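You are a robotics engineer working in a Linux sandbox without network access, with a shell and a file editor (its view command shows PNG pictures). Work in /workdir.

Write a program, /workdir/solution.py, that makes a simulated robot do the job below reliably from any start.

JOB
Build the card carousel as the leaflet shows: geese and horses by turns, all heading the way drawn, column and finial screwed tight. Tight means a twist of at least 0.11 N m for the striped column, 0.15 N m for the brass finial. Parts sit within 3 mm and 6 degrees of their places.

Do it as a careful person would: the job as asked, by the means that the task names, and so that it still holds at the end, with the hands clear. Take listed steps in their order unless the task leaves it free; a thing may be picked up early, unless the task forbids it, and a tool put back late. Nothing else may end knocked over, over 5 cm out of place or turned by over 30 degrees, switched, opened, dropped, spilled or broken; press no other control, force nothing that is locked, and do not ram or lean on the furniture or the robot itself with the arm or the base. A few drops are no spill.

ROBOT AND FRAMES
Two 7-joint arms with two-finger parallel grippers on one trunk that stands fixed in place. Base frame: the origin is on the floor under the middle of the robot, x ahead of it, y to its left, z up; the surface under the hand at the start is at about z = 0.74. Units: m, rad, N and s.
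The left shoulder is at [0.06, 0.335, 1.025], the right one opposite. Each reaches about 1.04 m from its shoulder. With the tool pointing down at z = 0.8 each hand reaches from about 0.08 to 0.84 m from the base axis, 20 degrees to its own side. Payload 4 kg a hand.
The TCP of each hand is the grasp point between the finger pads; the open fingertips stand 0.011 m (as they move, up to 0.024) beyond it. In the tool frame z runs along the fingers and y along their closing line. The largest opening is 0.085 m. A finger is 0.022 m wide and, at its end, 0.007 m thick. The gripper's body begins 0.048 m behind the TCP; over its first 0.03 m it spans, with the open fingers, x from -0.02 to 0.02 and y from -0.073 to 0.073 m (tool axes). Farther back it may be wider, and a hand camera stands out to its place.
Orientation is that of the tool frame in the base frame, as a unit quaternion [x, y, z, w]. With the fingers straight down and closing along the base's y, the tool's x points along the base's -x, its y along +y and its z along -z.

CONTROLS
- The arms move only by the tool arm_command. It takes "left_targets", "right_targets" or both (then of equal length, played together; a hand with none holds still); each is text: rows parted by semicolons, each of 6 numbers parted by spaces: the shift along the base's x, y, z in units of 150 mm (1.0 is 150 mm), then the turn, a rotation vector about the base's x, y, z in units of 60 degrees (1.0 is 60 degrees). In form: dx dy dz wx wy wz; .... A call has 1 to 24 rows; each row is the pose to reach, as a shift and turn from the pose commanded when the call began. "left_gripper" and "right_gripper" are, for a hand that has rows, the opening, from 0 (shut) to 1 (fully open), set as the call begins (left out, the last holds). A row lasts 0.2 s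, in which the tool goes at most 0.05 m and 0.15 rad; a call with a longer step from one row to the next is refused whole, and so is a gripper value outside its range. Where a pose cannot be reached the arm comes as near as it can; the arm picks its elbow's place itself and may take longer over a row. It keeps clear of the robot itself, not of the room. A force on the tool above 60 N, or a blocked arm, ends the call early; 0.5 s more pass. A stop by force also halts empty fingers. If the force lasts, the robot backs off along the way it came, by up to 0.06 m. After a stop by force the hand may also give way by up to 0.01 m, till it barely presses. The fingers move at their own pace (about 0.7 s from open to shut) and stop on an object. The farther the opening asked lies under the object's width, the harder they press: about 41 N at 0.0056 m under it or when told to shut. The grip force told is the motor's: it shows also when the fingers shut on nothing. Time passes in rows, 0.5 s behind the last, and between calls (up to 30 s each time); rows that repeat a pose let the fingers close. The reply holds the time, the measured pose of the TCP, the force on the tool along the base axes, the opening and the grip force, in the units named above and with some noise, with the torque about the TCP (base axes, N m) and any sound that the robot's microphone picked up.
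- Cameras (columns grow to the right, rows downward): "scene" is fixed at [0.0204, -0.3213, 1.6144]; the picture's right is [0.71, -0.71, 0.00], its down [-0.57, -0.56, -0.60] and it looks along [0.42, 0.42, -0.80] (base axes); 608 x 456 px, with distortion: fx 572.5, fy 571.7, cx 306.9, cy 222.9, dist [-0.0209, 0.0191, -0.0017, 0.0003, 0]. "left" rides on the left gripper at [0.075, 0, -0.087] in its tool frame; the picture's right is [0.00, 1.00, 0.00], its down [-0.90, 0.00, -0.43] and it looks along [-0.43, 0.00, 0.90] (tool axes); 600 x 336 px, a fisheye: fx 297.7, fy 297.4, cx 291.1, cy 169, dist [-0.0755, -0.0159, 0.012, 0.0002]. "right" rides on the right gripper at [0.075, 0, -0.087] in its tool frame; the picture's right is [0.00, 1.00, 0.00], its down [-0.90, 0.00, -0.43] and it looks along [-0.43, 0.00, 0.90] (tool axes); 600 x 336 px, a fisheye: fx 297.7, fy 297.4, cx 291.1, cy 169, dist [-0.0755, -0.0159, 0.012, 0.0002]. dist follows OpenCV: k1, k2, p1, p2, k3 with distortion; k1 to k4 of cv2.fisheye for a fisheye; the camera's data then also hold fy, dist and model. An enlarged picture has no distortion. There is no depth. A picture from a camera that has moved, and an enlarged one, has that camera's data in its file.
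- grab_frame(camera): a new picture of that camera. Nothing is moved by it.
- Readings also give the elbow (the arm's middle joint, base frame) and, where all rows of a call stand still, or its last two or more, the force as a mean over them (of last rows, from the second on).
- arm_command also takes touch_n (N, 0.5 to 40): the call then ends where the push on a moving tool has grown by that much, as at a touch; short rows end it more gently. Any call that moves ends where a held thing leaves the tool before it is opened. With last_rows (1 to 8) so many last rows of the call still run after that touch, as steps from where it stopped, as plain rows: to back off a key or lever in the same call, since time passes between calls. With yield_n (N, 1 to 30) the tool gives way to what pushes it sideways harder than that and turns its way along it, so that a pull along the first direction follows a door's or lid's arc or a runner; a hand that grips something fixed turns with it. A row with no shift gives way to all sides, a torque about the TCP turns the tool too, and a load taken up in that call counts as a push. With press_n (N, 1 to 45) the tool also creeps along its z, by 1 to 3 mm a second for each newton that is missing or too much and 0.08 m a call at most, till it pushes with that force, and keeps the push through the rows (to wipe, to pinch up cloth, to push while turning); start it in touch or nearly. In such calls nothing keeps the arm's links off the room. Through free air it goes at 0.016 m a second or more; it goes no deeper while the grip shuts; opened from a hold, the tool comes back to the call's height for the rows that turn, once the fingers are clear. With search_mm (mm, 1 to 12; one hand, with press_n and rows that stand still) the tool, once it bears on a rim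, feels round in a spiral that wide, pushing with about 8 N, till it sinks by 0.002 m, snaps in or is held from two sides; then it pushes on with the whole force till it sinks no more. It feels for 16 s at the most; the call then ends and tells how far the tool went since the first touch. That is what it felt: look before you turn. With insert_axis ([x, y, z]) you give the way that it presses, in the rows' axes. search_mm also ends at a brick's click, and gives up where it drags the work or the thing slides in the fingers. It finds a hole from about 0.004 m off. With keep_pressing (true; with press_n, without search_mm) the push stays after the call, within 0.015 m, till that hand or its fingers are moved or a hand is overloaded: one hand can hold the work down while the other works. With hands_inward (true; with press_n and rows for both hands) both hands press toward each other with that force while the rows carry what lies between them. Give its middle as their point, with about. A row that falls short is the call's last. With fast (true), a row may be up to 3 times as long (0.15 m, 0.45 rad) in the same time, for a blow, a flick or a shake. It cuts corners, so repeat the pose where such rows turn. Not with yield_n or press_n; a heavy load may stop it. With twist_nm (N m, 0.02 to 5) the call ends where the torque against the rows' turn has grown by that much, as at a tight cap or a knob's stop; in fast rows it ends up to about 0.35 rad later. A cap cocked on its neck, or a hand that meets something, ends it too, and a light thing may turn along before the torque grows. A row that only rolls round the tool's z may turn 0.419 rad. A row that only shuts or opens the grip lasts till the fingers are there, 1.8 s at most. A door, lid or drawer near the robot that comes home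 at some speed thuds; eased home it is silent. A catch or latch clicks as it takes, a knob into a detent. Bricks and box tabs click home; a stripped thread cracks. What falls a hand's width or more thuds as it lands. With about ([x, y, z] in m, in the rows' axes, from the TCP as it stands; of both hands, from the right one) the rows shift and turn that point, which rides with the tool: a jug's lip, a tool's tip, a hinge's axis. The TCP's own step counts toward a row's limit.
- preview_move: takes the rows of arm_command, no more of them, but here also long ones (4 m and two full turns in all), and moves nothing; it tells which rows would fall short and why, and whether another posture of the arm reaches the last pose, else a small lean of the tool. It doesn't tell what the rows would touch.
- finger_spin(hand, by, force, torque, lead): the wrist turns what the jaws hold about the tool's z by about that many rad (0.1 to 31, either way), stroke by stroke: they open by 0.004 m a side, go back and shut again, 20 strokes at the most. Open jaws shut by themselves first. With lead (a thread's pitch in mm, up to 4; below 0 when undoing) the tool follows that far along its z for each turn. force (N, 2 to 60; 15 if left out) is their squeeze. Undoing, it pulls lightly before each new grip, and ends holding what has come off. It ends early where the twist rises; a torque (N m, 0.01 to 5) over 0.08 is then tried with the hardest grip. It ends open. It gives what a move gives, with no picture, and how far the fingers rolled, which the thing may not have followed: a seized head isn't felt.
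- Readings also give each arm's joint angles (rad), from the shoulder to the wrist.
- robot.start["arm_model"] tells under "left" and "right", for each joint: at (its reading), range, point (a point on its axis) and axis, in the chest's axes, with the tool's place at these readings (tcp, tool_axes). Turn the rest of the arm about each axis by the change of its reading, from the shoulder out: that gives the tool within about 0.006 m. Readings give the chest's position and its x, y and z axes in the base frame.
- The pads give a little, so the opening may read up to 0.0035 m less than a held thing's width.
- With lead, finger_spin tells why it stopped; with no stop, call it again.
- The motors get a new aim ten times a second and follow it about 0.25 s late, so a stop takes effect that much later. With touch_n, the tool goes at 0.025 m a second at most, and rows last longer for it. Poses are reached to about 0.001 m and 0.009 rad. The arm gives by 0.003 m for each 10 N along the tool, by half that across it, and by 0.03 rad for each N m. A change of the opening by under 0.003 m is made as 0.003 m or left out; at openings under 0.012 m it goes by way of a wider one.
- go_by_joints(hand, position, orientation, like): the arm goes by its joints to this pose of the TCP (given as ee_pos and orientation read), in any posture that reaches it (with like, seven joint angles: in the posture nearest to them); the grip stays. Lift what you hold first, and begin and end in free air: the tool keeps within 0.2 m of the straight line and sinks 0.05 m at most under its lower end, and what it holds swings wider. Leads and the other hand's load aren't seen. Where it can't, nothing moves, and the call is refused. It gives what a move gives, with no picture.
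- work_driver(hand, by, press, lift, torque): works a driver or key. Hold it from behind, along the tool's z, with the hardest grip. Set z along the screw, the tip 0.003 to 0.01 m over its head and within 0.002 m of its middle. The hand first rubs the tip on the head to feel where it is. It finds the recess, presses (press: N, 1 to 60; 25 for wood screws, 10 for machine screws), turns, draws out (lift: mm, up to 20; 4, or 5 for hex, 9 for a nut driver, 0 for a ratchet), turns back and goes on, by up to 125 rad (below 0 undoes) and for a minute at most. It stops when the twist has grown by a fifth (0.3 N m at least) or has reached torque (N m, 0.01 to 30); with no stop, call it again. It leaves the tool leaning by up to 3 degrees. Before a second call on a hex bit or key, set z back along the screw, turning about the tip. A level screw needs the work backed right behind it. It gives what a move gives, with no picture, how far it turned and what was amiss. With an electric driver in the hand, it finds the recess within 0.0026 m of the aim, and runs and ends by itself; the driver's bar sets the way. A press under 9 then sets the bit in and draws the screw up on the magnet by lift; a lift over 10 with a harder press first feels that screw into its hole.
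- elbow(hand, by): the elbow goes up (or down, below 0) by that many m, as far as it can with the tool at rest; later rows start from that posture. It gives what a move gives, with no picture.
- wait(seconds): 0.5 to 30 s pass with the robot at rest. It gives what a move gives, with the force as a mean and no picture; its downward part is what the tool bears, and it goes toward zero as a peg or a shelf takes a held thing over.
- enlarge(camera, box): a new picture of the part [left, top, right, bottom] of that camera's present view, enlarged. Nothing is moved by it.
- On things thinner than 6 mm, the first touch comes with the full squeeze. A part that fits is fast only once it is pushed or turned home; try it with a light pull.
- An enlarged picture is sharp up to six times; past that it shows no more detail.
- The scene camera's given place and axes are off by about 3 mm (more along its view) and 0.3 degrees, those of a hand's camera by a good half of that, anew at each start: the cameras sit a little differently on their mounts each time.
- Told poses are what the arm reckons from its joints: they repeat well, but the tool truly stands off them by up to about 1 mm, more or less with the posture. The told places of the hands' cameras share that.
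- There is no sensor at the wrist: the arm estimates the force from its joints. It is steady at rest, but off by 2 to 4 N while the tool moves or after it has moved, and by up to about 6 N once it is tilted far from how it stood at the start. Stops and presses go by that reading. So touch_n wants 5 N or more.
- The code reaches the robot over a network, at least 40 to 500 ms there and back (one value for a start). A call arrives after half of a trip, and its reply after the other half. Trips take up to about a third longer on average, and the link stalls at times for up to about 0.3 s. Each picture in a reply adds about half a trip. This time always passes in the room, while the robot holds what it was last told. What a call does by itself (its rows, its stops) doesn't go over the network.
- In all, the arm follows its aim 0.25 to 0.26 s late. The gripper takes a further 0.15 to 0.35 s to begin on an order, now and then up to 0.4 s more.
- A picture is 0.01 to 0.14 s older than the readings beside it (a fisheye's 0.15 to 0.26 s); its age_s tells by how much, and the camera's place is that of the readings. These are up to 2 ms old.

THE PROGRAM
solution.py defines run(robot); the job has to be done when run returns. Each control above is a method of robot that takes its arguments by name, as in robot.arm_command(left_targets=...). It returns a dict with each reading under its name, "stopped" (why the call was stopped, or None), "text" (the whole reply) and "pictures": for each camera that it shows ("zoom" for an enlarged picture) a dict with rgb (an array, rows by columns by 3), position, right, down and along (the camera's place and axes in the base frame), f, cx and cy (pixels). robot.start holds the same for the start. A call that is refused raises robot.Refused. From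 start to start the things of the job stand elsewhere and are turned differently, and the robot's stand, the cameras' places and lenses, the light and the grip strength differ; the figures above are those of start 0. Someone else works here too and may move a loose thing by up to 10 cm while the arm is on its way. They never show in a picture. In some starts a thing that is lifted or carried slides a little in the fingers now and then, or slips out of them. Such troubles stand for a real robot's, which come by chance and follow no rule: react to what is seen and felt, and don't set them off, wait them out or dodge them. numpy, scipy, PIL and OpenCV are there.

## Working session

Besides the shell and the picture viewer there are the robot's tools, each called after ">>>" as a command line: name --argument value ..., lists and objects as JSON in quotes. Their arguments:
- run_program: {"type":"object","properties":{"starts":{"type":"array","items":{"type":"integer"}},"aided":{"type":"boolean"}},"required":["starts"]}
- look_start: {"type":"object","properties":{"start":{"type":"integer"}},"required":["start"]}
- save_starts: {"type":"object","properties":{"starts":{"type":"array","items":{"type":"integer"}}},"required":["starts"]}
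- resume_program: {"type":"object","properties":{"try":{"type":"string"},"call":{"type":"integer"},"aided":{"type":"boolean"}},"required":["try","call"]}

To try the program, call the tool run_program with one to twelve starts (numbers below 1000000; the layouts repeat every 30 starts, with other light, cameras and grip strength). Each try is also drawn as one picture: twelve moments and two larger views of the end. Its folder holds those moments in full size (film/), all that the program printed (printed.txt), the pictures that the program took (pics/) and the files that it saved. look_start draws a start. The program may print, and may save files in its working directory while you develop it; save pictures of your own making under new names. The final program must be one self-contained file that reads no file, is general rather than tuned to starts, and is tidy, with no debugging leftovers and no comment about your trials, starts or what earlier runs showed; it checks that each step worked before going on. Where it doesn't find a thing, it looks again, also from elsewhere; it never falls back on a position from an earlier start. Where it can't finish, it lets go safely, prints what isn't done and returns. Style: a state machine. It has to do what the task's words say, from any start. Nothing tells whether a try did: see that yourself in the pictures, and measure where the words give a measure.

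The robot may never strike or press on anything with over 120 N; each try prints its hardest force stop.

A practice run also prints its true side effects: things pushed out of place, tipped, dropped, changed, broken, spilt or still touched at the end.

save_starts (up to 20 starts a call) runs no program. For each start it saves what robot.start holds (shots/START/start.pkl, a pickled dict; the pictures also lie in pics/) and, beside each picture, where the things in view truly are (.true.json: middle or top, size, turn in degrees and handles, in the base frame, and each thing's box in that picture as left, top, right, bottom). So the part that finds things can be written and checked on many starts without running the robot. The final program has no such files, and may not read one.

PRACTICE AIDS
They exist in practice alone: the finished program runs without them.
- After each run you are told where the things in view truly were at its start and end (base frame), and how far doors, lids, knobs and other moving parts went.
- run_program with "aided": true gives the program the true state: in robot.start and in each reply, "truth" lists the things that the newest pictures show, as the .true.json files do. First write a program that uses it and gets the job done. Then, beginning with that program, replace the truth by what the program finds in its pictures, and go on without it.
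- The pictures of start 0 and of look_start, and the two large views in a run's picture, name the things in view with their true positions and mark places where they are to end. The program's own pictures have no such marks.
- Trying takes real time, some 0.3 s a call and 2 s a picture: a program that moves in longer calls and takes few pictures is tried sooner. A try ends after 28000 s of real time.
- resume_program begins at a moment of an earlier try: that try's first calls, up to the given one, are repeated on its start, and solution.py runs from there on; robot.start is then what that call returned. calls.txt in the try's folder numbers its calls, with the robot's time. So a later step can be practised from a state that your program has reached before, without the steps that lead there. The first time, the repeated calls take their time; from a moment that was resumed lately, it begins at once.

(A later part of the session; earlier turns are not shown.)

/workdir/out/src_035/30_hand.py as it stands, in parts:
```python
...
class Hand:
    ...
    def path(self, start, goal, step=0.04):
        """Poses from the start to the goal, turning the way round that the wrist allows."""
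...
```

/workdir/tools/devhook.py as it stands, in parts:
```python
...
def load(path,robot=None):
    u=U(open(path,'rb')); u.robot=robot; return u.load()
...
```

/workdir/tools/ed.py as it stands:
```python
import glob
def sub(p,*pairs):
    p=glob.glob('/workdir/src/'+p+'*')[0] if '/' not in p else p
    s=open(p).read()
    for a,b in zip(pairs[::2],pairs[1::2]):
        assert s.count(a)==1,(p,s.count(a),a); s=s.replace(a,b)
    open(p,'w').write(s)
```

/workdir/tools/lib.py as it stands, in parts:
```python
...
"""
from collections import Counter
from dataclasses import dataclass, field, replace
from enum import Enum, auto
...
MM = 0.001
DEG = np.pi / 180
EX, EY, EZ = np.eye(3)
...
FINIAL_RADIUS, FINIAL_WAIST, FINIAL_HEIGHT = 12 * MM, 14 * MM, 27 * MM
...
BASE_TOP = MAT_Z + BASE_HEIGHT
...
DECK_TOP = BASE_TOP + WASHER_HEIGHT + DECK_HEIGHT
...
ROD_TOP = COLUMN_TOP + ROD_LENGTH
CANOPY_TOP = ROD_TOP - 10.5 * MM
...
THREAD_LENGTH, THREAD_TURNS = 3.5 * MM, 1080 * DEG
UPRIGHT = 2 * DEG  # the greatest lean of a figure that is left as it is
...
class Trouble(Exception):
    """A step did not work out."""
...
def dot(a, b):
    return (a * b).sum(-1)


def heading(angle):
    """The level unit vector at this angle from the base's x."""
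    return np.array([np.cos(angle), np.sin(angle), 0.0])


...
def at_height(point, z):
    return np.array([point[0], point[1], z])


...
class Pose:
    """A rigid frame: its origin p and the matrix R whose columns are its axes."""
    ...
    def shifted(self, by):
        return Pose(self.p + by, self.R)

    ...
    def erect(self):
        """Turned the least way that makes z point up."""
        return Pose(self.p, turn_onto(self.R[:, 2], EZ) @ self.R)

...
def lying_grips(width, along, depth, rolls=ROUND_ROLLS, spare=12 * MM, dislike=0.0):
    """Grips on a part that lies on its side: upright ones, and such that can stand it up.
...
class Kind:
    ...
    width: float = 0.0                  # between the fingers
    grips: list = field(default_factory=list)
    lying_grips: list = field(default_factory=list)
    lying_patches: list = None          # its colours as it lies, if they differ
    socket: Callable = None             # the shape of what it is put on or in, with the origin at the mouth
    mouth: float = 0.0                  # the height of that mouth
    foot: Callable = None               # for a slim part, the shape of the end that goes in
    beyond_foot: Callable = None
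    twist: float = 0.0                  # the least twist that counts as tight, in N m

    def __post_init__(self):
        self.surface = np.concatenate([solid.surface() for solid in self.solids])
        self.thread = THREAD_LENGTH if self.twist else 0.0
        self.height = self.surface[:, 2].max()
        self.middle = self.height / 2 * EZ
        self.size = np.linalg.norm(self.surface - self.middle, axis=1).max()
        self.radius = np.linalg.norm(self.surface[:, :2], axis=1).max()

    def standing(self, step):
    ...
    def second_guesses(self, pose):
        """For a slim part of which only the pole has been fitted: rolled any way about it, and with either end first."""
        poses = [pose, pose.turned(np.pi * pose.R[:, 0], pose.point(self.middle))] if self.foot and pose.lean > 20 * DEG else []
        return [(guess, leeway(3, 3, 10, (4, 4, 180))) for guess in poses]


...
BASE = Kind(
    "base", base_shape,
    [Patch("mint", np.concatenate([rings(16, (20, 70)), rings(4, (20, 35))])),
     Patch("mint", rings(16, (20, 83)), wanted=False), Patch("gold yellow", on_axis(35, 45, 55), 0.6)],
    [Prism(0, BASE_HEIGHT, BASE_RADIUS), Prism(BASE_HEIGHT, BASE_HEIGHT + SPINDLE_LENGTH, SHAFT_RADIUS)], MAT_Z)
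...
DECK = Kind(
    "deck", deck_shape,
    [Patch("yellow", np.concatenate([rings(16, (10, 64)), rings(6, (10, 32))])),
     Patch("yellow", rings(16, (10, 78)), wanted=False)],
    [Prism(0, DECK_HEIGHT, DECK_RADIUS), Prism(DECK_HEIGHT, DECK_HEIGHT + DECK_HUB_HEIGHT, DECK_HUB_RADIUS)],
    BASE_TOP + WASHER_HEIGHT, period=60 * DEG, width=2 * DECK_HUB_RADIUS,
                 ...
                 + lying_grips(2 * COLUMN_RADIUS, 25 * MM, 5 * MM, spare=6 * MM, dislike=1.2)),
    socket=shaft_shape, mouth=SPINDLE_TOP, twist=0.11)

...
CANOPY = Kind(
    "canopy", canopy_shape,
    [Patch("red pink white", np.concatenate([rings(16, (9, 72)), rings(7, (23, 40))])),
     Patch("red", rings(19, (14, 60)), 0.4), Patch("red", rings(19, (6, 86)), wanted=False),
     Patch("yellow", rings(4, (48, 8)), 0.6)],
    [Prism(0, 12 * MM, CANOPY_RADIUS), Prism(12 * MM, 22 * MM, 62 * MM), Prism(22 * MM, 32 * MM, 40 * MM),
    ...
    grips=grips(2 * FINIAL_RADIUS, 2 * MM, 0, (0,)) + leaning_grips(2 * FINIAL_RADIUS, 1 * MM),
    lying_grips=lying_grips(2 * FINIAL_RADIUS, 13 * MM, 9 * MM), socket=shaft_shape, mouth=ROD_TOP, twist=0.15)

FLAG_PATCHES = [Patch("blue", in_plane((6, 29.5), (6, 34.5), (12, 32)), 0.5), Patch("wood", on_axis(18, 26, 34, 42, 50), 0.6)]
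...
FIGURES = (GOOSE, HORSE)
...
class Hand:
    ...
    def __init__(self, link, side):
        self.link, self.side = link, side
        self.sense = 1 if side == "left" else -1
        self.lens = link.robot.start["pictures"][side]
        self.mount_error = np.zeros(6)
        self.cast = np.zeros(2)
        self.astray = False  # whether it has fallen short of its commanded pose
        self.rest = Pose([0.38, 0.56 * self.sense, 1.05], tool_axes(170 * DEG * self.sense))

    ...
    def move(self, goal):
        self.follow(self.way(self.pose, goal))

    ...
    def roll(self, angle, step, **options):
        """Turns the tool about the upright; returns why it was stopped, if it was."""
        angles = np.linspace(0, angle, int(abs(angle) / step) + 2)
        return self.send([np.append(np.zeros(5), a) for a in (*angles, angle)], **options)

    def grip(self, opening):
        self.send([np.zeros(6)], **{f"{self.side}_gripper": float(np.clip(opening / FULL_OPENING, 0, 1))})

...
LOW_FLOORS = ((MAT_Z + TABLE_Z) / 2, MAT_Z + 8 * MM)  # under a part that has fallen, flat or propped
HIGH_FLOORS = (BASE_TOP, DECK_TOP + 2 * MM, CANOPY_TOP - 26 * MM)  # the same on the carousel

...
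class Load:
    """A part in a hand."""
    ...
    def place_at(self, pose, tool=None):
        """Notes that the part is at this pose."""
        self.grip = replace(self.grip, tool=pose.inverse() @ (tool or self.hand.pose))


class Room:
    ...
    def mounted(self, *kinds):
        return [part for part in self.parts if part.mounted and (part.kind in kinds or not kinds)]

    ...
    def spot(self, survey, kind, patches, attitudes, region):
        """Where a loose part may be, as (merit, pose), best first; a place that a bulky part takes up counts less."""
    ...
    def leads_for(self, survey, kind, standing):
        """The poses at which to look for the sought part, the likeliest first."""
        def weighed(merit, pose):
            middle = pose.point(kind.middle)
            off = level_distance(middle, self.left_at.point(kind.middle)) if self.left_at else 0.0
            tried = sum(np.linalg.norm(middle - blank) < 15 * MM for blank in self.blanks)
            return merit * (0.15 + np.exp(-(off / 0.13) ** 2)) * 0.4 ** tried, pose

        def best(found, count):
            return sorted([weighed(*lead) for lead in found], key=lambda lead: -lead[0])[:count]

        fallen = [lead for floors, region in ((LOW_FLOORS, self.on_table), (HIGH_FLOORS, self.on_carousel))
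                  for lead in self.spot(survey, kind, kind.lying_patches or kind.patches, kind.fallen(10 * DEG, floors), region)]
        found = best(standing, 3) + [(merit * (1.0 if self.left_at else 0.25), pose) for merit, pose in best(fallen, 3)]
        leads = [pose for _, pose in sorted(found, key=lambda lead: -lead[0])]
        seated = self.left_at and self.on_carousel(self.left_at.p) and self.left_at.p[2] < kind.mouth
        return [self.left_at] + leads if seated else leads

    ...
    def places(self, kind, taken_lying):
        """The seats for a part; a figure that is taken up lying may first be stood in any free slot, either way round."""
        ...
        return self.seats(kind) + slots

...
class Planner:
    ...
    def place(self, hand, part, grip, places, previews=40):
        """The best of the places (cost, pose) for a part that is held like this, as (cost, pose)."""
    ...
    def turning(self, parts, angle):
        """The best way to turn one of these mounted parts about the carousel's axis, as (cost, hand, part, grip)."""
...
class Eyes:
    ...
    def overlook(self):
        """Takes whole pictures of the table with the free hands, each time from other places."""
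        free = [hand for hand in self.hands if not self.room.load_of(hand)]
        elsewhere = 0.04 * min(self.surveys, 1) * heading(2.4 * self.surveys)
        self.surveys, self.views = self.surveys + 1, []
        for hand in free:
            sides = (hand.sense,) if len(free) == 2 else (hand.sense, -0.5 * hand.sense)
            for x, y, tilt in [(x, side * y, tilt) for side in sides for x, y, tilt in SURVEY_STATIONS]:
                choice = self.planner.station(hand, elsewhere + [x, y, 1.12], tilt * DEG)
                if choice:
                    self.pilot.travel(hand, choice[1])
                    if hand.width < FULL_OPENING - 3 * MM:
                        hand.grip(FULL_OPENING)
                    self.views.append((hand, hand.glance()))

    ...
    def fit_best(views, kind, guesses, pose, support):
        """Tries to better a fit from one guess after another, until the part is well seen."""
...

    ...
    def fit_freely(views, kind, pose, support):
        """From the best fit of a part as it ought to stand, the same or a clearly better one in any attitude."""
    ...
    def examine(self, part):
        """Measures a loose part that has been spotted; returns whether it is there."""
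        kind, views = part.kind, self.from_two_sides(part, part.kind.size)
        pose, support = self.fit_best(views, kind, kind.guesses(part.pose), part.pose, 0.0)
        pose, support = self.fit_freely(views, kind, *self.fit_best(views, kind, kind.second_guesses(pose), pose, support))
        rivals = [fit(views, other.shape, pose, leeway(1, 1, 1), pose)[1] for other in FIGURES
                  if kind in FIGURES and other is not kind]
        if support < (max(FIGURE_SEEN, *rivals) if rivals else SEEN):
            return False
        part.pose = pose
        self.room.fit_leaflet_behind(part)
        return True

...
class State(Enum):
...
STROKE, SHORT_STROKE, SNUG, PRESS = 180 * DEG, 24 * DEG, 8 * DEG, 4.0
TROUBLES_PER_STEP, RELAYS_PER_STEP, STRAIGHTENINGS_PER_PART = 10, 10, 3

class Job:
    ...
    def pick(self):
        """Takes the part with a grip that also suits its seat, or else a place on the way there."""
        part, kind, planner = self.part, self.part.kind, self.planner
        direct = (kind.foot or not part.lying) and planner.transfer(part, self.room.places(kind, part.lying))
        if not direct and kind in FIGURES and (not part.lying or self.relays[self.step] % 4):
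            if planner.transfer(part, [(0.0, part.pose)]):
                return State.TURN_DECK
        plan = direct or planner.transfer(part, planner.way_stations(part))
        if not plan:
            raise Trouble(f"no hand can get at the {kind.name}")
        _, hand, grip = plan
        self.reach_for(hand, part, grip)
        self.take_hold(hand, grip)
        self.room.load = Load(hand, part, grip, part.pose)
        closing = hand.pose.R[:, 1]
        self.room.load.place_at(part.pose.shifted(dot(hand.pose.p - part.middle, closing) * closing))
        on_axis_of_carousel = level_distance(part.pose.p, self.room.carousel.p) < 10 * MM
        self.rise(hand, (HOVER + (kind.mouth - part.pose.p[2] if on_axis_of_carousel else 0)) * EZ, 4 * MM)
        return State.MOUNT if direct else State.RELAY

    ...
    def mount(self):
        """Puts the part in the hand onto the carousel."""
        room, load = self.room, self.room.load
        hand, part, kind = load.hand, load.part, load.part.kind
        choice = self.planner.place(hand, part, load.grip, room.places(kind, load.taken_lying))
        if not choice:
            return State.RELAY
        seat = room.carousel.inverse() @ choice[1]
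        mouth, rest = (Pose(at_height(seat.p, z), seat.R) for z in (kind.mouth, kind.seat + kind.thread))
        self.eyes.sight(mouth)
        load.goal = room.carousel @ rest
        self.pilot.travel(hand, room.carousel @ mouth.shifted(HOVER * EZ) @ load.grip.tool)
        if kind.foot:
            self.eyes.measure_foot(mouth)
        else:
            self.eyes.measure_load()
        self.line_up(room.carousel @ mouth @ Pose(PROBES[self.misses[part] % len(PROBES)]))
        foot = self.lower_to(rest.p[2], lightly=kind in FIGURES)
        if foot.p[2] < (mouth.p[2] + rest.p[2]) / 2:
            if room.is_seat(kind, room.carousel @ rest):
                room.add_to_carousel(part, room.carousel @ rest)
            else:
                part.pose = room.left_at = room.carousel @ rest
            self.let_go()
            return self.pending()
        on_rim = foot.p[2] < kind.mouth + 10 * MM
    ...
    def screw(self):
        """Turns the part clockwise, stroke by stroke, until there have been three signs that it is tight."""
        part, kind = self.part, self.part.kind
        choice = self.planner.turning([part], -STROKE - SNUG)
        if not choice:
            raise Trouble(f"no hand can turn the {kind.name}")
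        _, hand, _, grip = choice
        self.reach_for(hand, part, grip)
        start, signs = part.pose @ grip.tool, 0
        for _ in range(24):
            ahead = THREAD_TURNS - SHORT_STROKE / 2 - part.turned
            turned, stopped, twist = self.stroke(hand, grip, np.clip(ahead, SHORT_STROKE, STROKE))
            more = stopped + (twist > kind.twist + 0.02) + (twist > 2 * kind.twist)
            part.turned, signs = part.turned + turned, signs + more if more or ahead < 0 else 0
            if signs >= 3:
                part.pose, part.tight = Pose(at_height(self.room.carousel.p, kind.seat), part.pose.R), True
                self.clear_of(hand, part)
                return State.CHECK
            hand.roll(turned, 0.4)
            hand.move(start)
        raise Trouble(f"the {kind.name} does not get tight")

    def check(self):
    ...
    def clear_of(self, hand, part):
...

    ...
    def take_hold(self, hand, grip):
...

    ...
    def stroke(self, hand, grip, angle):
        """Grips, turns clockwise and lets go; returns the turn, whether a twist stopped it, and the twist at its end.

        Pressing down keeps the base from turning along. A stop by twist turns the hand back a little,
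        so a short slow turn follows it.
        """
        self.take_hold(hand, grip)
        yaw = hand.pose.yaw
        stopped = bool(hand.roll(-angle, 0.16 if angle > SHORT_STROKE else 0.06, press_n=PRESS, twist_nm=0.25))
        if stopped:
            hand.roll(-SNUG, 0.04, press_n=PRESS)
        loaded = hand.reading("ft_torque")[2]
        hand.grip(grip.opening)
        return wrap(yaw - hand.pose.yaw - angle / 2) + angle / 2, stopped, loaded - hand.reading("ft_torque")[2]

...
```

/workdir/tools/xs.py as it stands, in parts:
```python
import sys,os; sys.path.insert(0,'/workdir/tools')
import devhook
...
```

```bash
cd /workdir && cat tools/scr.py && python tools/scr.py 049 2>&1 | head -80; ls runs | tail -12
```

```text
# scr.py RUN : the strokes of the screw steps
import sys,re,glob
for f in sorted(glob.glob('/workdir/runs/%s*/log.txt'%sys.argv[1])):
    on=False; out=[]
    for l in open(f):
        if '==' in l:
            on='SCREW' in l
            if on: name=l.split()[4]; out.append('\n  '+name+':')
        elif on and 'Tz' in l:
            tz=float(re.search(r'Tz (\S+)',l)[1]); z=re.search(r'p \[\s*\S+\s+\S+\s+(\S+?)\s*\]',l)[1]; g=re.search(r' g (\d+)',l)[1]
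            y=dict(re.findall(r"\('(.{6})', (-?\d+)",l)); fz=re.search(r'F \[\s*\S+\s+\S+\s+(\S+?)\s*\]',l)[1]
            if 'press_n' in l: out.append(('S' if 'stopped' in l else 'R' if 'twist' in l else 's')+'(%s)'%fz); last=tz; G=g
            elif re.search(r"gripper': 0\.[1-9]",l) and out[-1][0] in 'SRs': out.append('%.2f@%s/b%s |'%(last-tz,y.get(name,'?'),y.get('l base','?')))
    print(f.split('/')[-2],'g',G if out else '',' '.join(out))
049_start62 g 41 
  column: S(2.3) s(3.3) 0.16@-21/b-92 | R(5.2) 0.01@159/b-92 | S(0.9) s(3.6) 0.09@48/b-92 | R(3.5) 0.05@-132/b-92 | S(1.6) s(3.8) 0.04@-151/b-92 | S(1.7) s(2.9) -0.05@121/b-92 | R(7.6) -0.03@-59/b-92 | S(1.9) s(3.6) -0.01@-86/b-92 | R(2.9) 0.03@94/b-92 | R(4.8) 0.09@56/b-92 | S(-0.3) s(6.3) 0.39@43/b-93 | S(0.2) s(3.9) 0.45@30/b-106 | S(1.6) s(3.) 0.52@21/b-115 | 
  finial: R(4.) -0.01@-36/b-115 | R(2.3) -0.18@144/b-115 | R(4.9) 0.04@-36/b-115 | R(4.7) 0.14@144/b-115 | R(1.3) -0.24@-37/b-115 | R(3.) 0.02@157/b-115 | S(3.2) s(3.) 0.14@142/b-115 | S(1.2) s(4.6) -0.02@130/b-115 | R(3.6) -0.16@107/b-115 | R(2.8) 0.04@83/b-115 | S(0.3) s(5.3) 0.05@79/b-115 |
049_start63 g 24 
  column: R(2.8) 0.01@17/b-91 | R(2.7) -0.04@-163/b-91 | R(5.7) 0.03@17/b-91 | R(4.) 0.04@-163/b-91 | R(4.8) 0.02@18/b-91 | R(3.4) 0.13@-151/b-91 | S(-1.2) s(3.6) 0.49@-165/b-93 | S(-1.6) s(3.4) 0.33@-165/b-93 | S(-1.) s(4.5) 0.43@-165/b-93 | 
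  finial: R(2.7) 0.03@115/b-93 | R(3.1) -0.07@-64/b-93 | R(4.6) -0.01@116/b-93 | R(5.2) 0.02@-64/b-93 | R(3.6) 0.01@116/b-93 | R(3.5) 0.00@-52/b-93 | R(3.6) 0.04@-74/b-93 | R(4.3) 0.03@-98/b-93 | R(3.1) 0.03@-121/b-93 | R(3.6) 0.06@-142/b-93 | S(-2.) s(4.2) 0.04@-161/b-93 | R(2.5) 0.01@-162/b-94 | S(-1.1) s(4.1) 0.20@-163/b-94 | S(-1.3) s(3.1) 0.20@-164/b-94 |
049_start64 g 24 
  column: R(1.) -0.03@-67/b-88 | R(4.5) 0.00@113/b-88 | R(4.) 0.01@-67/b-88 | R(2.1) -0.05@113/b-88 | R(1.8) 0.08@-68/b-88 | R(4.) 0.13@125/b-88 | S(1.8) s(3.9) 0.37@110/b-92 | S(0.6) s(5.) 0.41@98/b-104 | S(1.) s(5.6) 0.27@91/b-110 | 
  finial: R(3.) -0.01@-96/b-110 | R(3.7) 0.01@84/b-110 | R(3.4) -0.03@-94/b-110 | R(3.6) -0.03@87/b-110 | R(3.8) 0.03@-93/b-110 | R(5.) 0.03@99/b-110 | R(3.2) -0.05@76/b-110 | R(5.1) 0.03@54/b-110 | R(3.7) 0.03@30/b-110 | R(2.6) 0.10@7/b-111 | R(4.9) 0.07@-3/b-111 | R(3.8) 0.20@-8/b-111 | S(-1.3) s(4.8) 0.20@-12/b-111 | S(-0.4) s(4.1) 0.11@-12/b-112 |
049_start68 g 30 
  column: S(1.7) s(7.1) 0.13@-135/b-89 | R(6.) -0.07@44/b-89 | R(5.5) -0.07@-137/b-91 | S(2.6) s(5.4) 0.02@109/b-90 | R(2.9) 0.02@-71/b-91 | R(2.5) 0.06@109/b-91 | S(3.) s(3.) 0.04@-40/b-91 | S(3.1) s(2.7) 0.31@-57/b-102 | S(1.6) s(3.2) 0.28@-75/b-121 | 
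  finial: R(2.5) 0.10@61/b-121 | R(4.9) -0.17@-120/b-121 | R(4.7) -0.28@60/b-121 | R(4.1) 0.14@-120/b-121 | R(3.2) 0.04@59/b-121 | S(0.6) s(4.) -0.09@-52/b-121 | R(6.7) 0.03@-108/b-121 | S(1.1) s(3.) 0.01@-124/b-121 | S(1.2) s(3.) 0.00@-133/b-121 | R(4.3) 0.07@-155/b-121 | S(-0.2) s(3.9) 0.10@-162/b-121 |
049_start74 g 37 
  column: R(3.9) 0.01@-57/b-90 | R(4.1) 0.07@123/b-90 | R(3.1) 0.05@-57/b-90 | R(6.3) 0.02@123/b-90 | R(4.8) 0.05@-57/b-90 | R(4.1) 0.12@136/b-90 | S(1.3) s(3.5) 0.46@121/b-92 | S(0.3) s(6.) 0.49@115/b-98 | S(-0.2) s(2.9) 0.42@107/b-106 | 
  finial: R(1.8) 0.04@-20/b-95 | R(2.5) 0.00@161/b-95 | R(5.) 0.04@-17/b-95 | R(4.9) 0.02@163/b-95 | R(3.7) 0.07@-16/b-95 | S(1.) s(3.3) 0.01@-174/b-95 | R(3.2) -0.03@162/b-95 | R(4.1) 0.02@143/b-95 | R(2.7) 0.04@119/b-95 | S(0.7) s(3.1) 0.02@108/b-95 | R(4.) 0.05@94/b-95 | S(-0.5) s(3.2) 0.15@91/b-95 | S(0.9) s(4.6) 0.13@90/b-95 |
049_start88 g 36 
  column: R(2.7) 0.02@-164/b-91 | S(-0.4) s(4.4) 0.02@138/b-91 | R(4.8) 0.02@-42/b-91 | R(3.) -0.01@138/b-91 | R(3.6) 0.02@-42/b-91 | R(2.8) 0.04@138/b-91 | R(4.2) 0.16@28/b-91 | S(0.4) s(4.5) 0.55@7/b-99 | S(0.) s(3.7) 0.47@-5/b-111 | 
  finial: R(3.5) 0.02@-47/b-112 | R(1.3) 0.01@133/b-112 | R(4.5) 0.03@-46/b-112 | R(3.4) 0.02@134/b-112 | R(4.) -0.01@-46/b-112 | R(4.7) 0.02@146/b-112 | R(4.4) 0.05@123/b-112 | R(4.3) 0.03@103/b-112 | R(4.7) 0.01@78/b-112 | R(3.) -0.02@61/b-112 | S(-1.4) s(5.4) 0.03@53/b-112 | S(1.6) s(5.9) 0.04@50/b-112 | S(-1.9) s(5.) 0.04@43/b-112 |
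047_start54
048_start54
049_start62
049_start63
049_start64
049_start68
049_start74
049_start88
050_start63
050_start68
050_start73
050_start89
```

```bash
cd /workdir && cp -r src out/src_049 && cat > /tmp/e1.py <<'EOF'
import sys; sys.path.insert(0,'/workdir/tools')
from ed import sub
sub('50_job',
'''        """Turns the part clockwise, stroke by stroke, until there have been three signs that it is tight."""''',
'''        """Turns the part clockwise, stroke by stroke, until it is down its thread and feels tight.

        The twist is felt only roughly, so one sign of tightness is not trusted alone.
        """''',
'''        start, signs = part.pose @ grip.tool, 0
        for _ in range(24):
            ahead = THREAD_TURNS - SHORT_STROKE / 2 - part.turned
            turned, stopped, twist = self.stroke(hand, grip, np.clip(ahead, SHORT_STROKE, STROKE))
            more = stopped + (twist > kind.twist + 0.02) + (twist > 2 * kind.twist)
            part.turned, signs = part.turned + turned, signs + more if more or ahead < 0 else 0
            if signs >= 3:
                part.pose, part.tight = Pose(at_height(self.room.carousel.p, kind.seat), part.pose.R), True
                self.clear_of(hand, part)
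                return State.CHECK
            hand.roll(turned, 0.4)
            hand.move(start)
        raise Trouble(f"the {kind.name} does not get tight")
''',
'''        start, signs = part.pose @ grip.tool, deque([0], maxlen=4)
        for _ in range(STROKES_PER_PART):
            ahead = THREAD_TURNS - SHORT_STROKE / 2 - part.turned
            turned, stopped, twist = self.stroke(hand, grip, np.clip(ahead, SHORT_STROKE, STROKE))
            part.turned += turned
            signs.append(stopped + (twist > kind.twist + 0.02) + (twist > 2 * kind.twist))
            if min(signs) >= 2 or (sum(signs) >= 3 and part.turned > THREAD_TURNS + kind.overrun):
                self.take_hold(hand, grip)
                hand.roll(-SNUG, 0.04)  # without the push, which relieves the thread
                hand.grip(grip.opening)
                part.pose, part.tight = Pose(at_height(self.room.carousel.p, kind.seat), part.pose.R), True
                self.clear_of(hand, part)
                return State.CHECK
            hand.roll(turned, 0.4)
            hand.move(start)
        raise Trouble(f"the {kind.name} does not get tight")
''',
'''        choice = self.planner.turning([part], -STROKE - SNUG)''','''        choice = self.planner.turning([part], -STROKE - 2 * SNUG)''',
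'''        stopped = bool(hand.roll(-angle, 0.16 if angle > SHORT_STROKE else 0.06, press_n=PRESS, twist_nm=0.25))
''',
'''        step, limit = (0.16, 0.35) if angle > SHORT_STROKE else (0.06, 0.25)
        stopped = bool(hand.roll(-angle, step, press_n=PRESS, twist_nm=limit))
''',
'''TROUBLES_PER_STEP, RELAYS_PER_STEP, STRAIGHTENINGS_PER_PART = 10, 10, 3''',
'''TROUBLES_PER_STEP, RELAYS_PER_STEP, STRAIGHTENINGS_PER_PART, STROKES_PER_PART = 10, 10, 3, 40''',
'''lightly=kind in FIGURES)''','''lightly=bool(kind.foot))''',
'''        self.room.load = Load(hand, part, grip, part.pose)
        closing = hand.pose.R[:, 1]
        self.room.load.place_at(part.pose.shifted(dot(hand.pose.p - part.middle, closing) * closing))
''',
'''        load = self.room.load = Load(hand, part, grip, part.pose)
        closing = hand.pose.R[:, 1]
        load.place_at(part.pose.shifted(dot(hand.pose.p - part.middle, closing) * closing))
        if kind.foot and UPRIGHT < part.pose.lean < 10 * DEG:
            hand.move(load.pose().erect() @ load.grip.tool)  # or its foot would jam as it is drawn out
''',
'''        choice = self.planner.place(hand, part, load.grip, room.places(kind, load.taken_lying))
''',
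'''        choice = (self.planner.place(hand, part, load.grip, room.places(kind, load.taken_lying))
                  or self.planner.place(hand, part, load.grip, room.places(kind, True)))
''')
sub('00_head','from collections import Counter\n','from collections import Counter, deque\n')
sub('25_kinds',
'''    twist: float = 0.0                  # the least twist that counts as tight, in N m
''',
'''    twist: float = 0.0                  # the least twist that counts as tight, in N m
    overrun: float = 0.0                # how far it is turned on after it has met its seat
''',
'twist=0.11)','twist=0.11, overrun=15 * DEG)',
'''    lying_grips=lying_grips(2 * FINIAL_RADIUS, 13 * MM, 9 * MM), socket=shaft_shape, mouth=ROD_TOP, twist=0.15)''',
'''    lying_grips=lying_grips(2 * FINIAL_RADIUS, 13 * MM, 9 * MM),
    socket=shaft_shape, mouth=ROD_TOP, twist=0.15, overrun=100 * DEG)''')
sub('35_room',
'''HIGH_FLOORS = (BASE_TOP, DECK_TOP + 2 * MM, CANOPY_TOP - 26 * MM)  # the same on the carousel''',
'''HIGH_FLOORS = {BASE: BASE_TOP, DECK: DECK_TOP + 2 * MM, CANOPY: CANOPY_TOP - 26 * MM}  # the same on the carousel''',
'''        fallen = [lead for floors, region in ((LOW_FLOORS, self.on_table), (HIGH_FLOORS, self.on_carousel))
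                  for lead in self.spot(survey, kind, kind.lying_patches or kind.patches, kind.fallen(10 * DEG, floors), region)]
''',
'''        patches, high_floors = kind.lying_patches or kind.patches, [HIGH_FLOORS[part.kind] for part in self.mounted(*HIGH_FLOORS)]
        fallen = [lead for floors, region in ((LOW_FLOORS, self.on_table), (high_floors, self.on_carousel))
                  for lead in self.spot(survey, kind, patches, kind.fallen(10 * DEG, floors), region)]
''')
sub('45_eyes',
'''        elsewhere = 0.04 * min(self.surveys, 1) * heading(2.4 * self.surveys)
''',
'''        elsewhere = self.room.mat.p[1] * EY + 0.04 * heading(2.4 * self.surveys) if self.room.mat else np.zeros(3)
''',
'''        pose, support = self.fit_best(views, kind, kind.guesses(part.pose), part.pose, 0.0)
        pose, support = self.fit_freely(views, kind, *self.fit_best(views, kind, kind.second_guesses(pose), pose, support))
''',
'''        pose, support = part.pose, 0.0
        for guesses in (kind.guesses, kind.guesses, kind.second_guesses):
            pose, support = self.fit_best(views, kind, guesses(pose), pose, support)
        pose, support = self.fit_freely(views, kind, pose, support)
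''')
sub('30_hand','''        self.cast = np.zeros(2)\n''','')
EOF
python /tmp/e1.py && grep -n "\.cast\b" src/*.py tools/*.py | grep -v lib.py; cat src/10_vision.py src/20_shapes.py
```

```text
# ---------------------------------------------------------------- pictures

def through_fisheye(local, distortion):
    """Where points in a fisheye camera's axes are seen, in focal lengths from the picture's middle."""
    angle = np.minimum(np.arctan2(np.hypot(local[..., 0], local[..., 1]), local[..., 2]), 1.4)
    bent = angle * np.polyval(np.append(distortion[::-1], 1), angle ** 2)
    return bent[..., None] * unit(local[..., :2] + 1e-9)


class View:
    """A picture of a hand's camera, whole (a fisheye) or enlarged, with the poses of camera and tool."""

    def __init__(self, picture, mount_error):
        self.rgb = picture["rgb"].astype(np.float32)
        axes = np.array([picture["right"], picture["down"], picture["along"]]).T
        self.told = Pose(picture["position"], Rotation.from_matrix(axes).as_matrix())
        self.tool = self.told @ CAMERA.inverse()
        self.f = picture["f"]
        self.middle = np.array([picture["cx"], picture["cy"]])
        self.fisheye = picture["dist"] if picture.get("model") == "fisheye" else None
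        self.set_mount(mount_error)

    def set_mount(self, mount_error):
        self.camera = self.told.nudged(mount_error)
        self.eye = self.camera.p

    def project(self, points):
        local = (np.asarray(points) - self.eye) @ self.camera.R
        if self.fisheye is not None:
            return self.f * through_fisheye(local, self.fisheye) + self.middle
        return self.f * local[..., :2] / np.maximum(local[..., 2:], 1e-3) + self.middle

    def pixels_per_metre(self, point):
        return self.f / max((point - self.eye) @ self.camera.R[:, 2], 1e-3)

    def sample(self, pixels, image=None):
        """The values at these pixels; NaN outside the picture."""
        image = self.rgb if image is None else image
        flat = np.asarray(pixels, np.float32).reshape(-1, 2)
        padded = np.pad(flat, ((0, -len(flat) % 1024), (0, 0))).reshape(-1, 1024, 2)
        values = cv2.remap(image, padded, None, cv2.INTER_LINEAR, borderValue=(np.nan,) * 4)
        return values.reshape((-1,) + image.shape[2:])[:len(flat)].reshape(np.shape(pixels)[:-1] + image.shape[2:])

    def colours(self, points):
        return self.sample(self.project(points))

    def blind(self, points):
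        """Takes out of the picture what lies behind the body that these points span."""
        ahead = points[(points - self.eye) @ self.camera.R[:, 2] > 10 * MM]
        hidden = np.zeros(self.rgb.shape[:2], np.uint8)
        if len(ahead) > 2:
            cv2.fillConvexPoly(hidden, cv2.convexHull(self.project(ahead).astype(np.int32)), 1)
        self.rgb[hidden > 0] = np.nan


# ---------------------------------------------------------------- outlines
# An outline is an array (n, 2, 3): points on the edges of a part, each with its edge's direction.
# A shape is a function that gives a part's outline as an eye sees it, both in the part's frame.

def arc(centre, radius, count, start=0.0, end=2 * np.pi):
    angle = start + (np.arange(count) + 0.5) * (end - start) / count
    outward = np.stack([np.cos(angle), np.sin(angle), 0 * angle], 1)
    return np.stack([np.asarray(centre) + radius * outward, np.cross(EZ, outward)], 1)


def circle(z, radius, count):
    return arc(z * EZ, radius, count)


def line(a, b, count):
    a, b = np.asarray(a, float), np.asarray(b, float)
    share = (np.arange(count)[:, None] + 0.5) / count
    return np.stack([a + share * (b - a), np.tile(unit(b - a), (count, 1))], 1)


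def polygon(corners, spacing):
    """The edges from corner to corner."""
    return np.concatenate([line(a, b, max(1, int(np.linalg.norm(b - a) / spacing)))
                           for a, b in zip(corners[:-1], corners[1:])])


def flanks(eye, radius, low, high, count, narrowing=0.0):
    """The two sides of a cylinder or cone about z, as seen from the eye; none if it is seen end on."""
    off_axis, at_eye = np.hypot(eye[0], eye[1]), radius - narrowing * (eye[2] - low) / (high - low)
    if off_axis < abs(at_eye) + 0.1 * abs(eye[2] - high):
        return np.zeros((0, 2, 3))
    sides = [heading(bearing(eye) + sign * np.arccos(at_eye / off_axis)) for sign in (-1, 1)]
    return np.concatenate([line(radius * side + low * EZ, (radius - narrowing) * side + high * EZ, count)
                           for side in sides])


def facing_arc(eye, z, radius, count, far=False, half_span=75 * DEG):
    """The part of a circle about z that is nearest to the eye, or farthest from it."""
    middle = bearing(eye) + (np.pi if far else 0.0)
    return arc(z * EZ, radius, count, middle - half_span, middle + half_span)


def steepness(eye, z):
    """The tangent of the angle at which the eye looks down on the point of the axis at this height."""
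    return (eye[2] - z) / max(np.hypot(eye[0], eye[1]), MM)


def rim(eye, z, radius, count, side=1):
    """The upper or lower rim of a cylinder about z: all of it if its face is well seen, else its near side."""
    return circle(z, radius, 2 * count) if side * steepness(eye, z) > 0.3 else facing_arc(eye, z, radius, count)


def placed(outline, pose):
    return np.stack([pose.point(outline[:, 0]), outline[:, 1] @ pose.R.T], 1)


def moved(shape, pose):
    back = pose.inverse()
    return lambda eye: placed(shape(back.point(eye)), pose)


def raised(shape, z):
    return moved(shape, Pose(z * EZ))


def joined(*shapes):
    return lambda eye: np.concatenate([shape(eye) for shape in shapes])


def seen_outline(shape, pose, view):
    return moved(shape, pose)(view.eye)


def leeway(x=0.0, y=0.0, z=0.0, about=(0, 0, 0)):
    """How far a pose may be off: three shifts in millimetres and three turns in degrees."""
    return np.append(millimetres(x, y, z), np.array(about) * DEG)


def image_normals(view, points, directions):
    """Where edges are in the picture, and the directions along them and across them."""
    pixels = view.project(points)
    along = unit(view.project(points + 1e-4 * directions) - pixels + 1e-12)
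    return pixels, along, along[..., ::-1] * [1, -1]


class Edges:
    """For each point of an outline, the picture's edge that lies across it within reach (pixels)."""

    def __init__(self, view, outline, reach):
        pixels, along, self.normals = image_normals(view, outline[:, 0], outline[:, 1])
        steps = np.arange(-reach - 2.5, reach + 2.51, 0.5)
        grid = (pixels[:, None, None] + steps[:, None, None] * self.normals[:, None, None]
                + np.array([-1.5, 0, 1.5])[:, None] * along[:, None, None])
        profile = np.sqrt(view.sample(grid).mean(2) + 8)
        slope = np.linalg.norm(gaussian_filter1d(profile, 2, axis=1, order=1), axis=2)[:, 4:-4]
        steps = steps[4:-4]
        self.in_view = np.isfinite(slope).all(1)
        slope = np.nan_to_num(slope)
        peak = (slope[:, 1:-1] >= slope[:, :-2]) & (slope[:, 1:-1] > slope[:, 2:])
        merit = peak * np.minimum(slope[:, 1:-1], 0.5) * (1 - 0.5 * (steps[1:-1] / reach) ** 2)
        best, rows = merit.argmax(1) + 1, np.arange(len(pixels))
        before, top, after = (slope[rows, best + k] for k in (-1, 0, 1))
        offset = steps[best] + 0.25 * (before - after) / np.minimum(before - 2 * top + after, -1e-9)
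        self.found = self.in_view & peak.any(1) & (top > 0.05)
        self.pixels = pixels + np.where(self.found, offset, 0)[:, None] * self.normals

    def misfit(self, view, outline):
        return ((view.project(outline[:, 0]) - self.pixels) * self.normals).sum(1)[self.found]


def softened(misfits):
    """Misfits for a sum of squares in which those far above 1 count for little."""
    return np.sign(misfits) * np.sqrt(np.log1p(misfits ** 2))


def fit(views, shape, pose, freedom, frame):
    """Fits a part's outline to the edges close by.

    freedom holds how far the pose may be off, as three shifts and three turns in the frame's axes
    and about its origin. Several views may each be a little off, as the arm's told poses are.
    Returns the pose and the share of the outline that has an edge on it.
    """
    free = np.flatnonzero(freedom)
    in_frame, slack = frame.inverse() @ pose, 0.15 * MM * (len(views) > 1)

    def posed(values):
        six = np.zeros(6)
        six[free] = values[:len(free)] * freedom[free]
        return frame.nudged(six) @ in_frame

    def as_seen(values):
        pose, slips = posed(values), slack * values[len(free):].reshape(-1, 2)
        return [pose.shifted(view.camera.R[:, :2] @ slip) for view, slip in zip(views, slips)]

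    def misfits(values):
        return np.concatenate([e.misfit(v, placed(o, p)) for v, o, e, p in zip(views, outlines, edges, as_seen(values))])

    values, scale = np.zeros(len(free) + 2 * len(views)), np.mean([view.pixels_per_metre(pose.p) for view in views])
    for reach in (1.5 * MM, 0.7 * MM, 0.4 * MM):
        span, poses = max(2.0, np.ceil(reach * scale)), as_seen(values)
        outlines = [shape(pose.inverse().point(view.eye)) for view, pose in zip(views, poses)]
        edges = [Edges(view, placed(outline, pose), span) for view, outline, pose in zip(views, outlines, poses)]
        values = least_squares(lambda x: np.append(softened(misfits(x) / max(0.5, 0.2 * span)), x), values, max_nfev=25).x
    on_edge = np.abs(misfits(values)) < max(0.9, 0.2 * MM * scale)
    return posed(values), on_edge.sum() / sum(max(e.in_view.sum(), 0.6 * len(e.in_view)) for e in edges)


class Slopes:
    """A picture's changes of colour, blurred over a length at some point."""

    def __init__(self, view, point, length):
        self.view = view
        blur = max(1.0, length * view.pixels_per_metre(point))
        smooth = cv2.GaussianBlur(np.sqrt(np.nan_to_num(view.rgb) + 8), (0, 0), blur)
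        hidden = cv2.dilate(np.isnan(view.rgb[..., :1]).astype(np.uint8), np.ones((2 * int(blur) + 1,) * 2))
        smooth[hidden > 0] = np.nan
        self.across, self.down = (cv2.Sobel(smooth, cv2.CV_32F, dx, 1 - dx) * blur / 8 for dx in (1, 0))

    def along(self, outline, poses):
        """How well the outline lies on edges at each of the stacked poses, from 0 to 1."""
        points, directions = (outline[:, k] @ poses.R.transpose(0, 2, 1) for k in (0, 1))
        pixels, _, normals = image_normals(self.view, poses.p[:, None] + points, directions)
        slope = (self.view.sample(pixels, self.across) * normals[..., :1]
                 + self.view.sample(pixels, self.down) * normals[..., 1:])
        strength = np.nan_to_num(np.sqrt(dot(slope, slope)), nan=0.05)
        return (strength / (strength + 0.3)).mean(1)


def find(views, shape, guess, spans, frame=None, blank=None):
    """Finds a part by its outline; returns its pose and the share of the outline that has an edge on it.

    spans holds how far the guess may be off, as three shifts and three turns in the axes of the frame
    (or of the guess) and about its origin. blank is a further outline, on which no edges should lie.
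    A swarm of poses is sifted on ever sharper pictures, and the best of them is fitted.
    """
    frame, spans = frame or guess, np.asarray(spans, float)
    in_frame, random = frame.inverse() @ guess, np.random.default_rng(0)
    size = np.linalg.norm(in_frame.point(shape(guess.inverse().point(views[0].eye))[:, 0]), axis=1).max()
    sweeps = spans * np.repeat([1, 0.6 * size], 3)
    free = np.flatnonzero(spans)
    count = 30 * int(np.clip(np.prod(sweeps[free] / (2.5 * MM)), 10 * len(free), 150))
    coarse = min((np.prod(2 * sweeps[free]) / count) ** (1 / len(free)), 4 * MM)
    swarm, best = random.uniform(-1, 1, (count, 6)), guess
    for step in np.geomspace(coarse, min(coarse, 0.4 * MM), 2 * len(free)):
        poses = Pose(frame.point(swarm[:, :3] * spans[:3]), frame.R @ turns(swarm[:, 3:] * spans[3:])) @ in_frame
        scores = np.zeros(count)
        for view in views:
            slopes, eye = Slopes(view, frame.p, step / 2), best.inverse().point(view.eye)
            scores += slopes.along(shape(eye)[::1 + (step > MM)], poses)
            scores -= 0.4 * slopes.along(blank(eye), poses) if blank else 0
        fittest = np.argsort(-scores)[:count // 30]
        best, swarm = poses[fittest[0]], np.tile(swarm[fittest], (30, 1))
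        steps = random.normal(size=(count, 6)) * step / np.maximum(sweeps, step) * (np.arange(count) >= len(fittest))[:, None]
        swarm = np.clip(swarm + steps * random.uniform(0, 1.5, (count, 1)), -1, 1)
        leaps = np.arange(2 * count // 3, count)
        swarm[leaps, random.choice(free, len(leaps))] = random.uniform(-1, 1, len(leaps))
    return fit(views, shape, best, np.minimum(spans / 2, np.repeat([3 * MM, 3 * DEG], 3)), best @ in_frame.inverse())


def grid(step, *spans):
    """Shifts on a grid that reaches to either side along each of the spanning vectors."""
    shifts = np.zeros((1, 3))
    for span in spans:
        count = round(np.linalg.norm(span) / step)
        shifts = (shifts[:, None] + np.arange(-count, count + 1)[:, None] * step * unit(span)).reshape(-1, 3)
    return shifts


# ---------------------------------------------------------------- the parts' shapes
# A part's origin is the middle of its foot, and its z points up as it is mounted.

def base_shape(eye):
    return circle(BASE_HEIGHT - BASE_BEVEL, BASE_RADIUS, 120)


def shaft_shape(eye):
    """The tip of the spindle or of the column's rod, with the origin at its end."""
    return np.concatenate([circle(-SHAFT_BEVEL, SHAFT_RADIUS, 20), flanks(eye, SHAFT_RADIUS, -10 * MM, -2 * MM, 8)])


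def washer_shape(eye):
    return np.concatenate([circle(WASHER_HEIGHT, WASHER_RADIUS, 40), circle(WASHER_HEIGHT, BORE_RADIUS, 16)])


def slot_shape(eye):
    """A slot in the deck, in the frame of the figure that stands in it."""
    corners = np.array([(1, 1), (-1, 1), (-1, -1), (1, -1), (1, 1)]) * [SLOT_LENGTH / 2, SLOT_WIDTH / 2]
    return polygon(np.column_stack([corners, np.full(5, TAB_LENGTH)]), 2 * MM)


# The figures' seats in the deck's frame: they head anticlockwise, as seen from above.
SEATS = [Pose(SLOT_CIRCLE * heading(a) + (DECK_HEIGHT - TAB_LENGTH) * EZ).spun(a + np.pi / 2) for a in degrees(0, 360, 60)]


def disc_shape(eye):
    """The deck without its slots."""
    hub_top = DECK_HEIGHT + DECK_HUB_HEIGHT
    return np.concatenate([circle(DECK_HEIGHT, DECK_RADIUS, 70), circle(hub_top, DECK_HUB_RADIUS, 24)])


deck_shape = joined(disc_shape, *[moved(slot_shape, seat) for seat in SEATS])


def column_shape(eye):
    tip = COLUMN_HEIGHT + ROD_LENGTH - SHAFT_BEVEL
    hidden = np.clip(-COLUMN_RADIUS * steepness(eye, COLUMN_HEIGHT), 0, 40 * MM)
    return np.concatenate([rim(eye, 0, COLUMN_RADIUS, 12, -1), flanks(eye, COLUMN_RADIUS, 0, COLUMN_HEIGHT, 16),
                           rim(eye, COLUMN_HEIGHT, COLUMN_RADIUS, 12), rim(eye, tip, SHAFT_RADIUS, 6),
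                           flanks(eye, SHAFT_RADIUS, COLUMN_HEIGHT + hidden + 2 * MM, tip - MM, 10)])


def canopy_shape(eye):
    return np.concatenate([circle(CANOPY_RIM, CANOPY_RADIUS, 70), circle(CANOPY_HEIGHT, CANOPY_HUB_RADIUS, 24),
                           circle(CANOPY_HEIGHT, BORE_RADIUS, 12)])


def socket_shape(eye):
    """The finial's top with the hole for the flag, with the origin in the hole's mouth."""
    return np.concatenate([circle(0, FINIAL_TOP_RADIUS, 20), circle(0, FINIAL_BORE, 16)])


def finial_shape(eye):
    top_seen = steepness(eye, FINIAL_HEIGHT) > 0.3
    return np.concatenate([rim(eye, 0, FINIAL_RADIUS, 14, -1), flanks(eye, FINIAL_RADIUS, 0, FINIAL_WAIST, 6),
                           flanks(eye, FINIAL_RADIUS, FINIAL_WAIST, FINIAL_HEIGHT, 6, FINIAL_RADIUS - FINIAL_TOP_RADIUS),
                           rim(eye, FINIAL_HEIGHT, FINIAL_TOP_RADIUS, 10),
                           circle(FINIAL_HEIGHT, FINIAL_BORE, 12)[:12 * top_seen]])


def in_plane(*corners):
    """Points in the plane of a flat part, from millimetres along its x and z."""
    return np.array([(x, 0, z) for x, z in corners]) * MM


def card(corners, thickness=3.2 * MM, spacing=2.5 * MM):
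    """The shape of a flat piece; its edge runs anticlockwise through the corners, seen from -y."""
    edge = polygon(corners, spacing)

    def shape(eye):
        edge_seen = dot(np.cross(edge[:, 1], -EY), eye - edge[:, 0]) > 0
        return np.concatenate([placed(edge[edge_seen | (side * eye[1] > thickness / 2)], Pose(side * thickness / 2 * EY))
                               for side in (-1, 1)])
    return shape


LOWER_POLE = in_plane((11, 9.6), (11, 14.1), (3.5, 14.1), (3.5, 37))
lower_pole_shape = joined(card(LOWER_POLE, spacing=1.5 * MM), card(LOWER_POLE[::-1] * [-1, 1, 1], spacing=1.5 * MM))
upper_pole_shape = card(in_plane((3.5, 59), (3.5, 101.1), (-3.5, 101.1), (-3.5, 59)))
GOOSE_BODY = in_plane((-22.9, 58.1), (-19.6, 49.1), (-18.7, 45.1), (-16.3, 41.4), (-10.4, 38.2), (-2.2, 36.9), (5, 38.3),
                      (10.9, 42), (13.3, 46.5), (12.1, 51.2), (15, 58.5), (14.5, 65.2), (17.1, 66.7), (22.9, 67.5),
                      (16, 72.2), (13.4, 73.4), (9, 72), (7.9, 68.8), (8.9, 59.5), (7, 55), (3.6, 56.4), (-3.1, 57.3),
                      (-10.4, 56.2), (-16.3, 53), (-22.9, 58.1))
HORSE_BODY = in_plane((-20.6, 42.1), (-16.5, 47.6), (-13.8, 44.1), (-20.7, 29.3), (-18.4, 27.3), (-13.3, 35.6),
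                      (-10.9, 42.9), (-1.9, 41), (8.1, 43.2), (13.9, 40.2), (13.1, 31.8), (15.2, 30.4), (16.7, 31.7),
                      (17.9, 42.2), (12.1, 45.5), (12.9, 48.7), (12.4, 51.8), (15.3, 60.1), (20.7, 57.9), (23.5, 61.2),
                      (21.6, 64), (13.4, 69), (10, 74.2), (9, 67.4), (7.5, 64.7), (4.7, 56.4), (-2.1, 57.1), (-9, 56.5),
                      (-14.4, 54), (-17.3, 54), (-23.2, 44.3), (-20.6, 42.1))


def tab_shape(eye):
    """The foot of a figure, seen edge on."""
    side = np.sign(eye[0])
    tip = millimetres((5.5, -1.5, 2.5), (5.5, -0.6, 0), (5.5, 0.6, 0), (5.5, 1.5, 2.5)) * [side, 1, 1]
    tip[[0, 3], 0] = 7 * MM * side
    sides = [line(millimetres(11 * side, y, 9.6), millimetres(11 * side, y, 14.1), 5) for y in (-1.6, 1.6)]
    return np.concatenate([polygon(tip, 0.4 * MM)] + sides)


def beyond_tab(eye):
    """Where the sides of a figure seen edge on would run on, past its tab."""
    x = 5.5 * np.sign(eye[0])
    return np.concatenate([line(millimetres(x, y, -1), millimetres(x, y, -5), 5) for y in (-1.5, 1.5)])


def flag_shape(eye):
    pennant = card(in_plane((2.5, 23.9), (25.5, 31.9), (2.5, 39.9)), 1.2 * MM, 2 * MM)
    return np.concatenate([flanks(eye, FLAG_RADIUS, 13 * MM, FLAG_LENGTH - 2 * MM, 14), pennant(eye),
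                           facing_arc(eye, FLAG_LENGTH - MM, FLAG_RADIUS, 8, far=eye[2] > FLAG_LENGTH)])


def flag_foot_shape(eye):
    return np.concatenate([flanks(eye, FLAG_RADIUS, 2 * MM, 20 * MM, 10), facing_arc(eye, 1.5 * MM, FLAG_RADIUS, 12)])


def beyond_flag_foot(eye):
    return flanks(eye, FLAG_RADIUS, -6 * MM, -2 * MM, 5)
```

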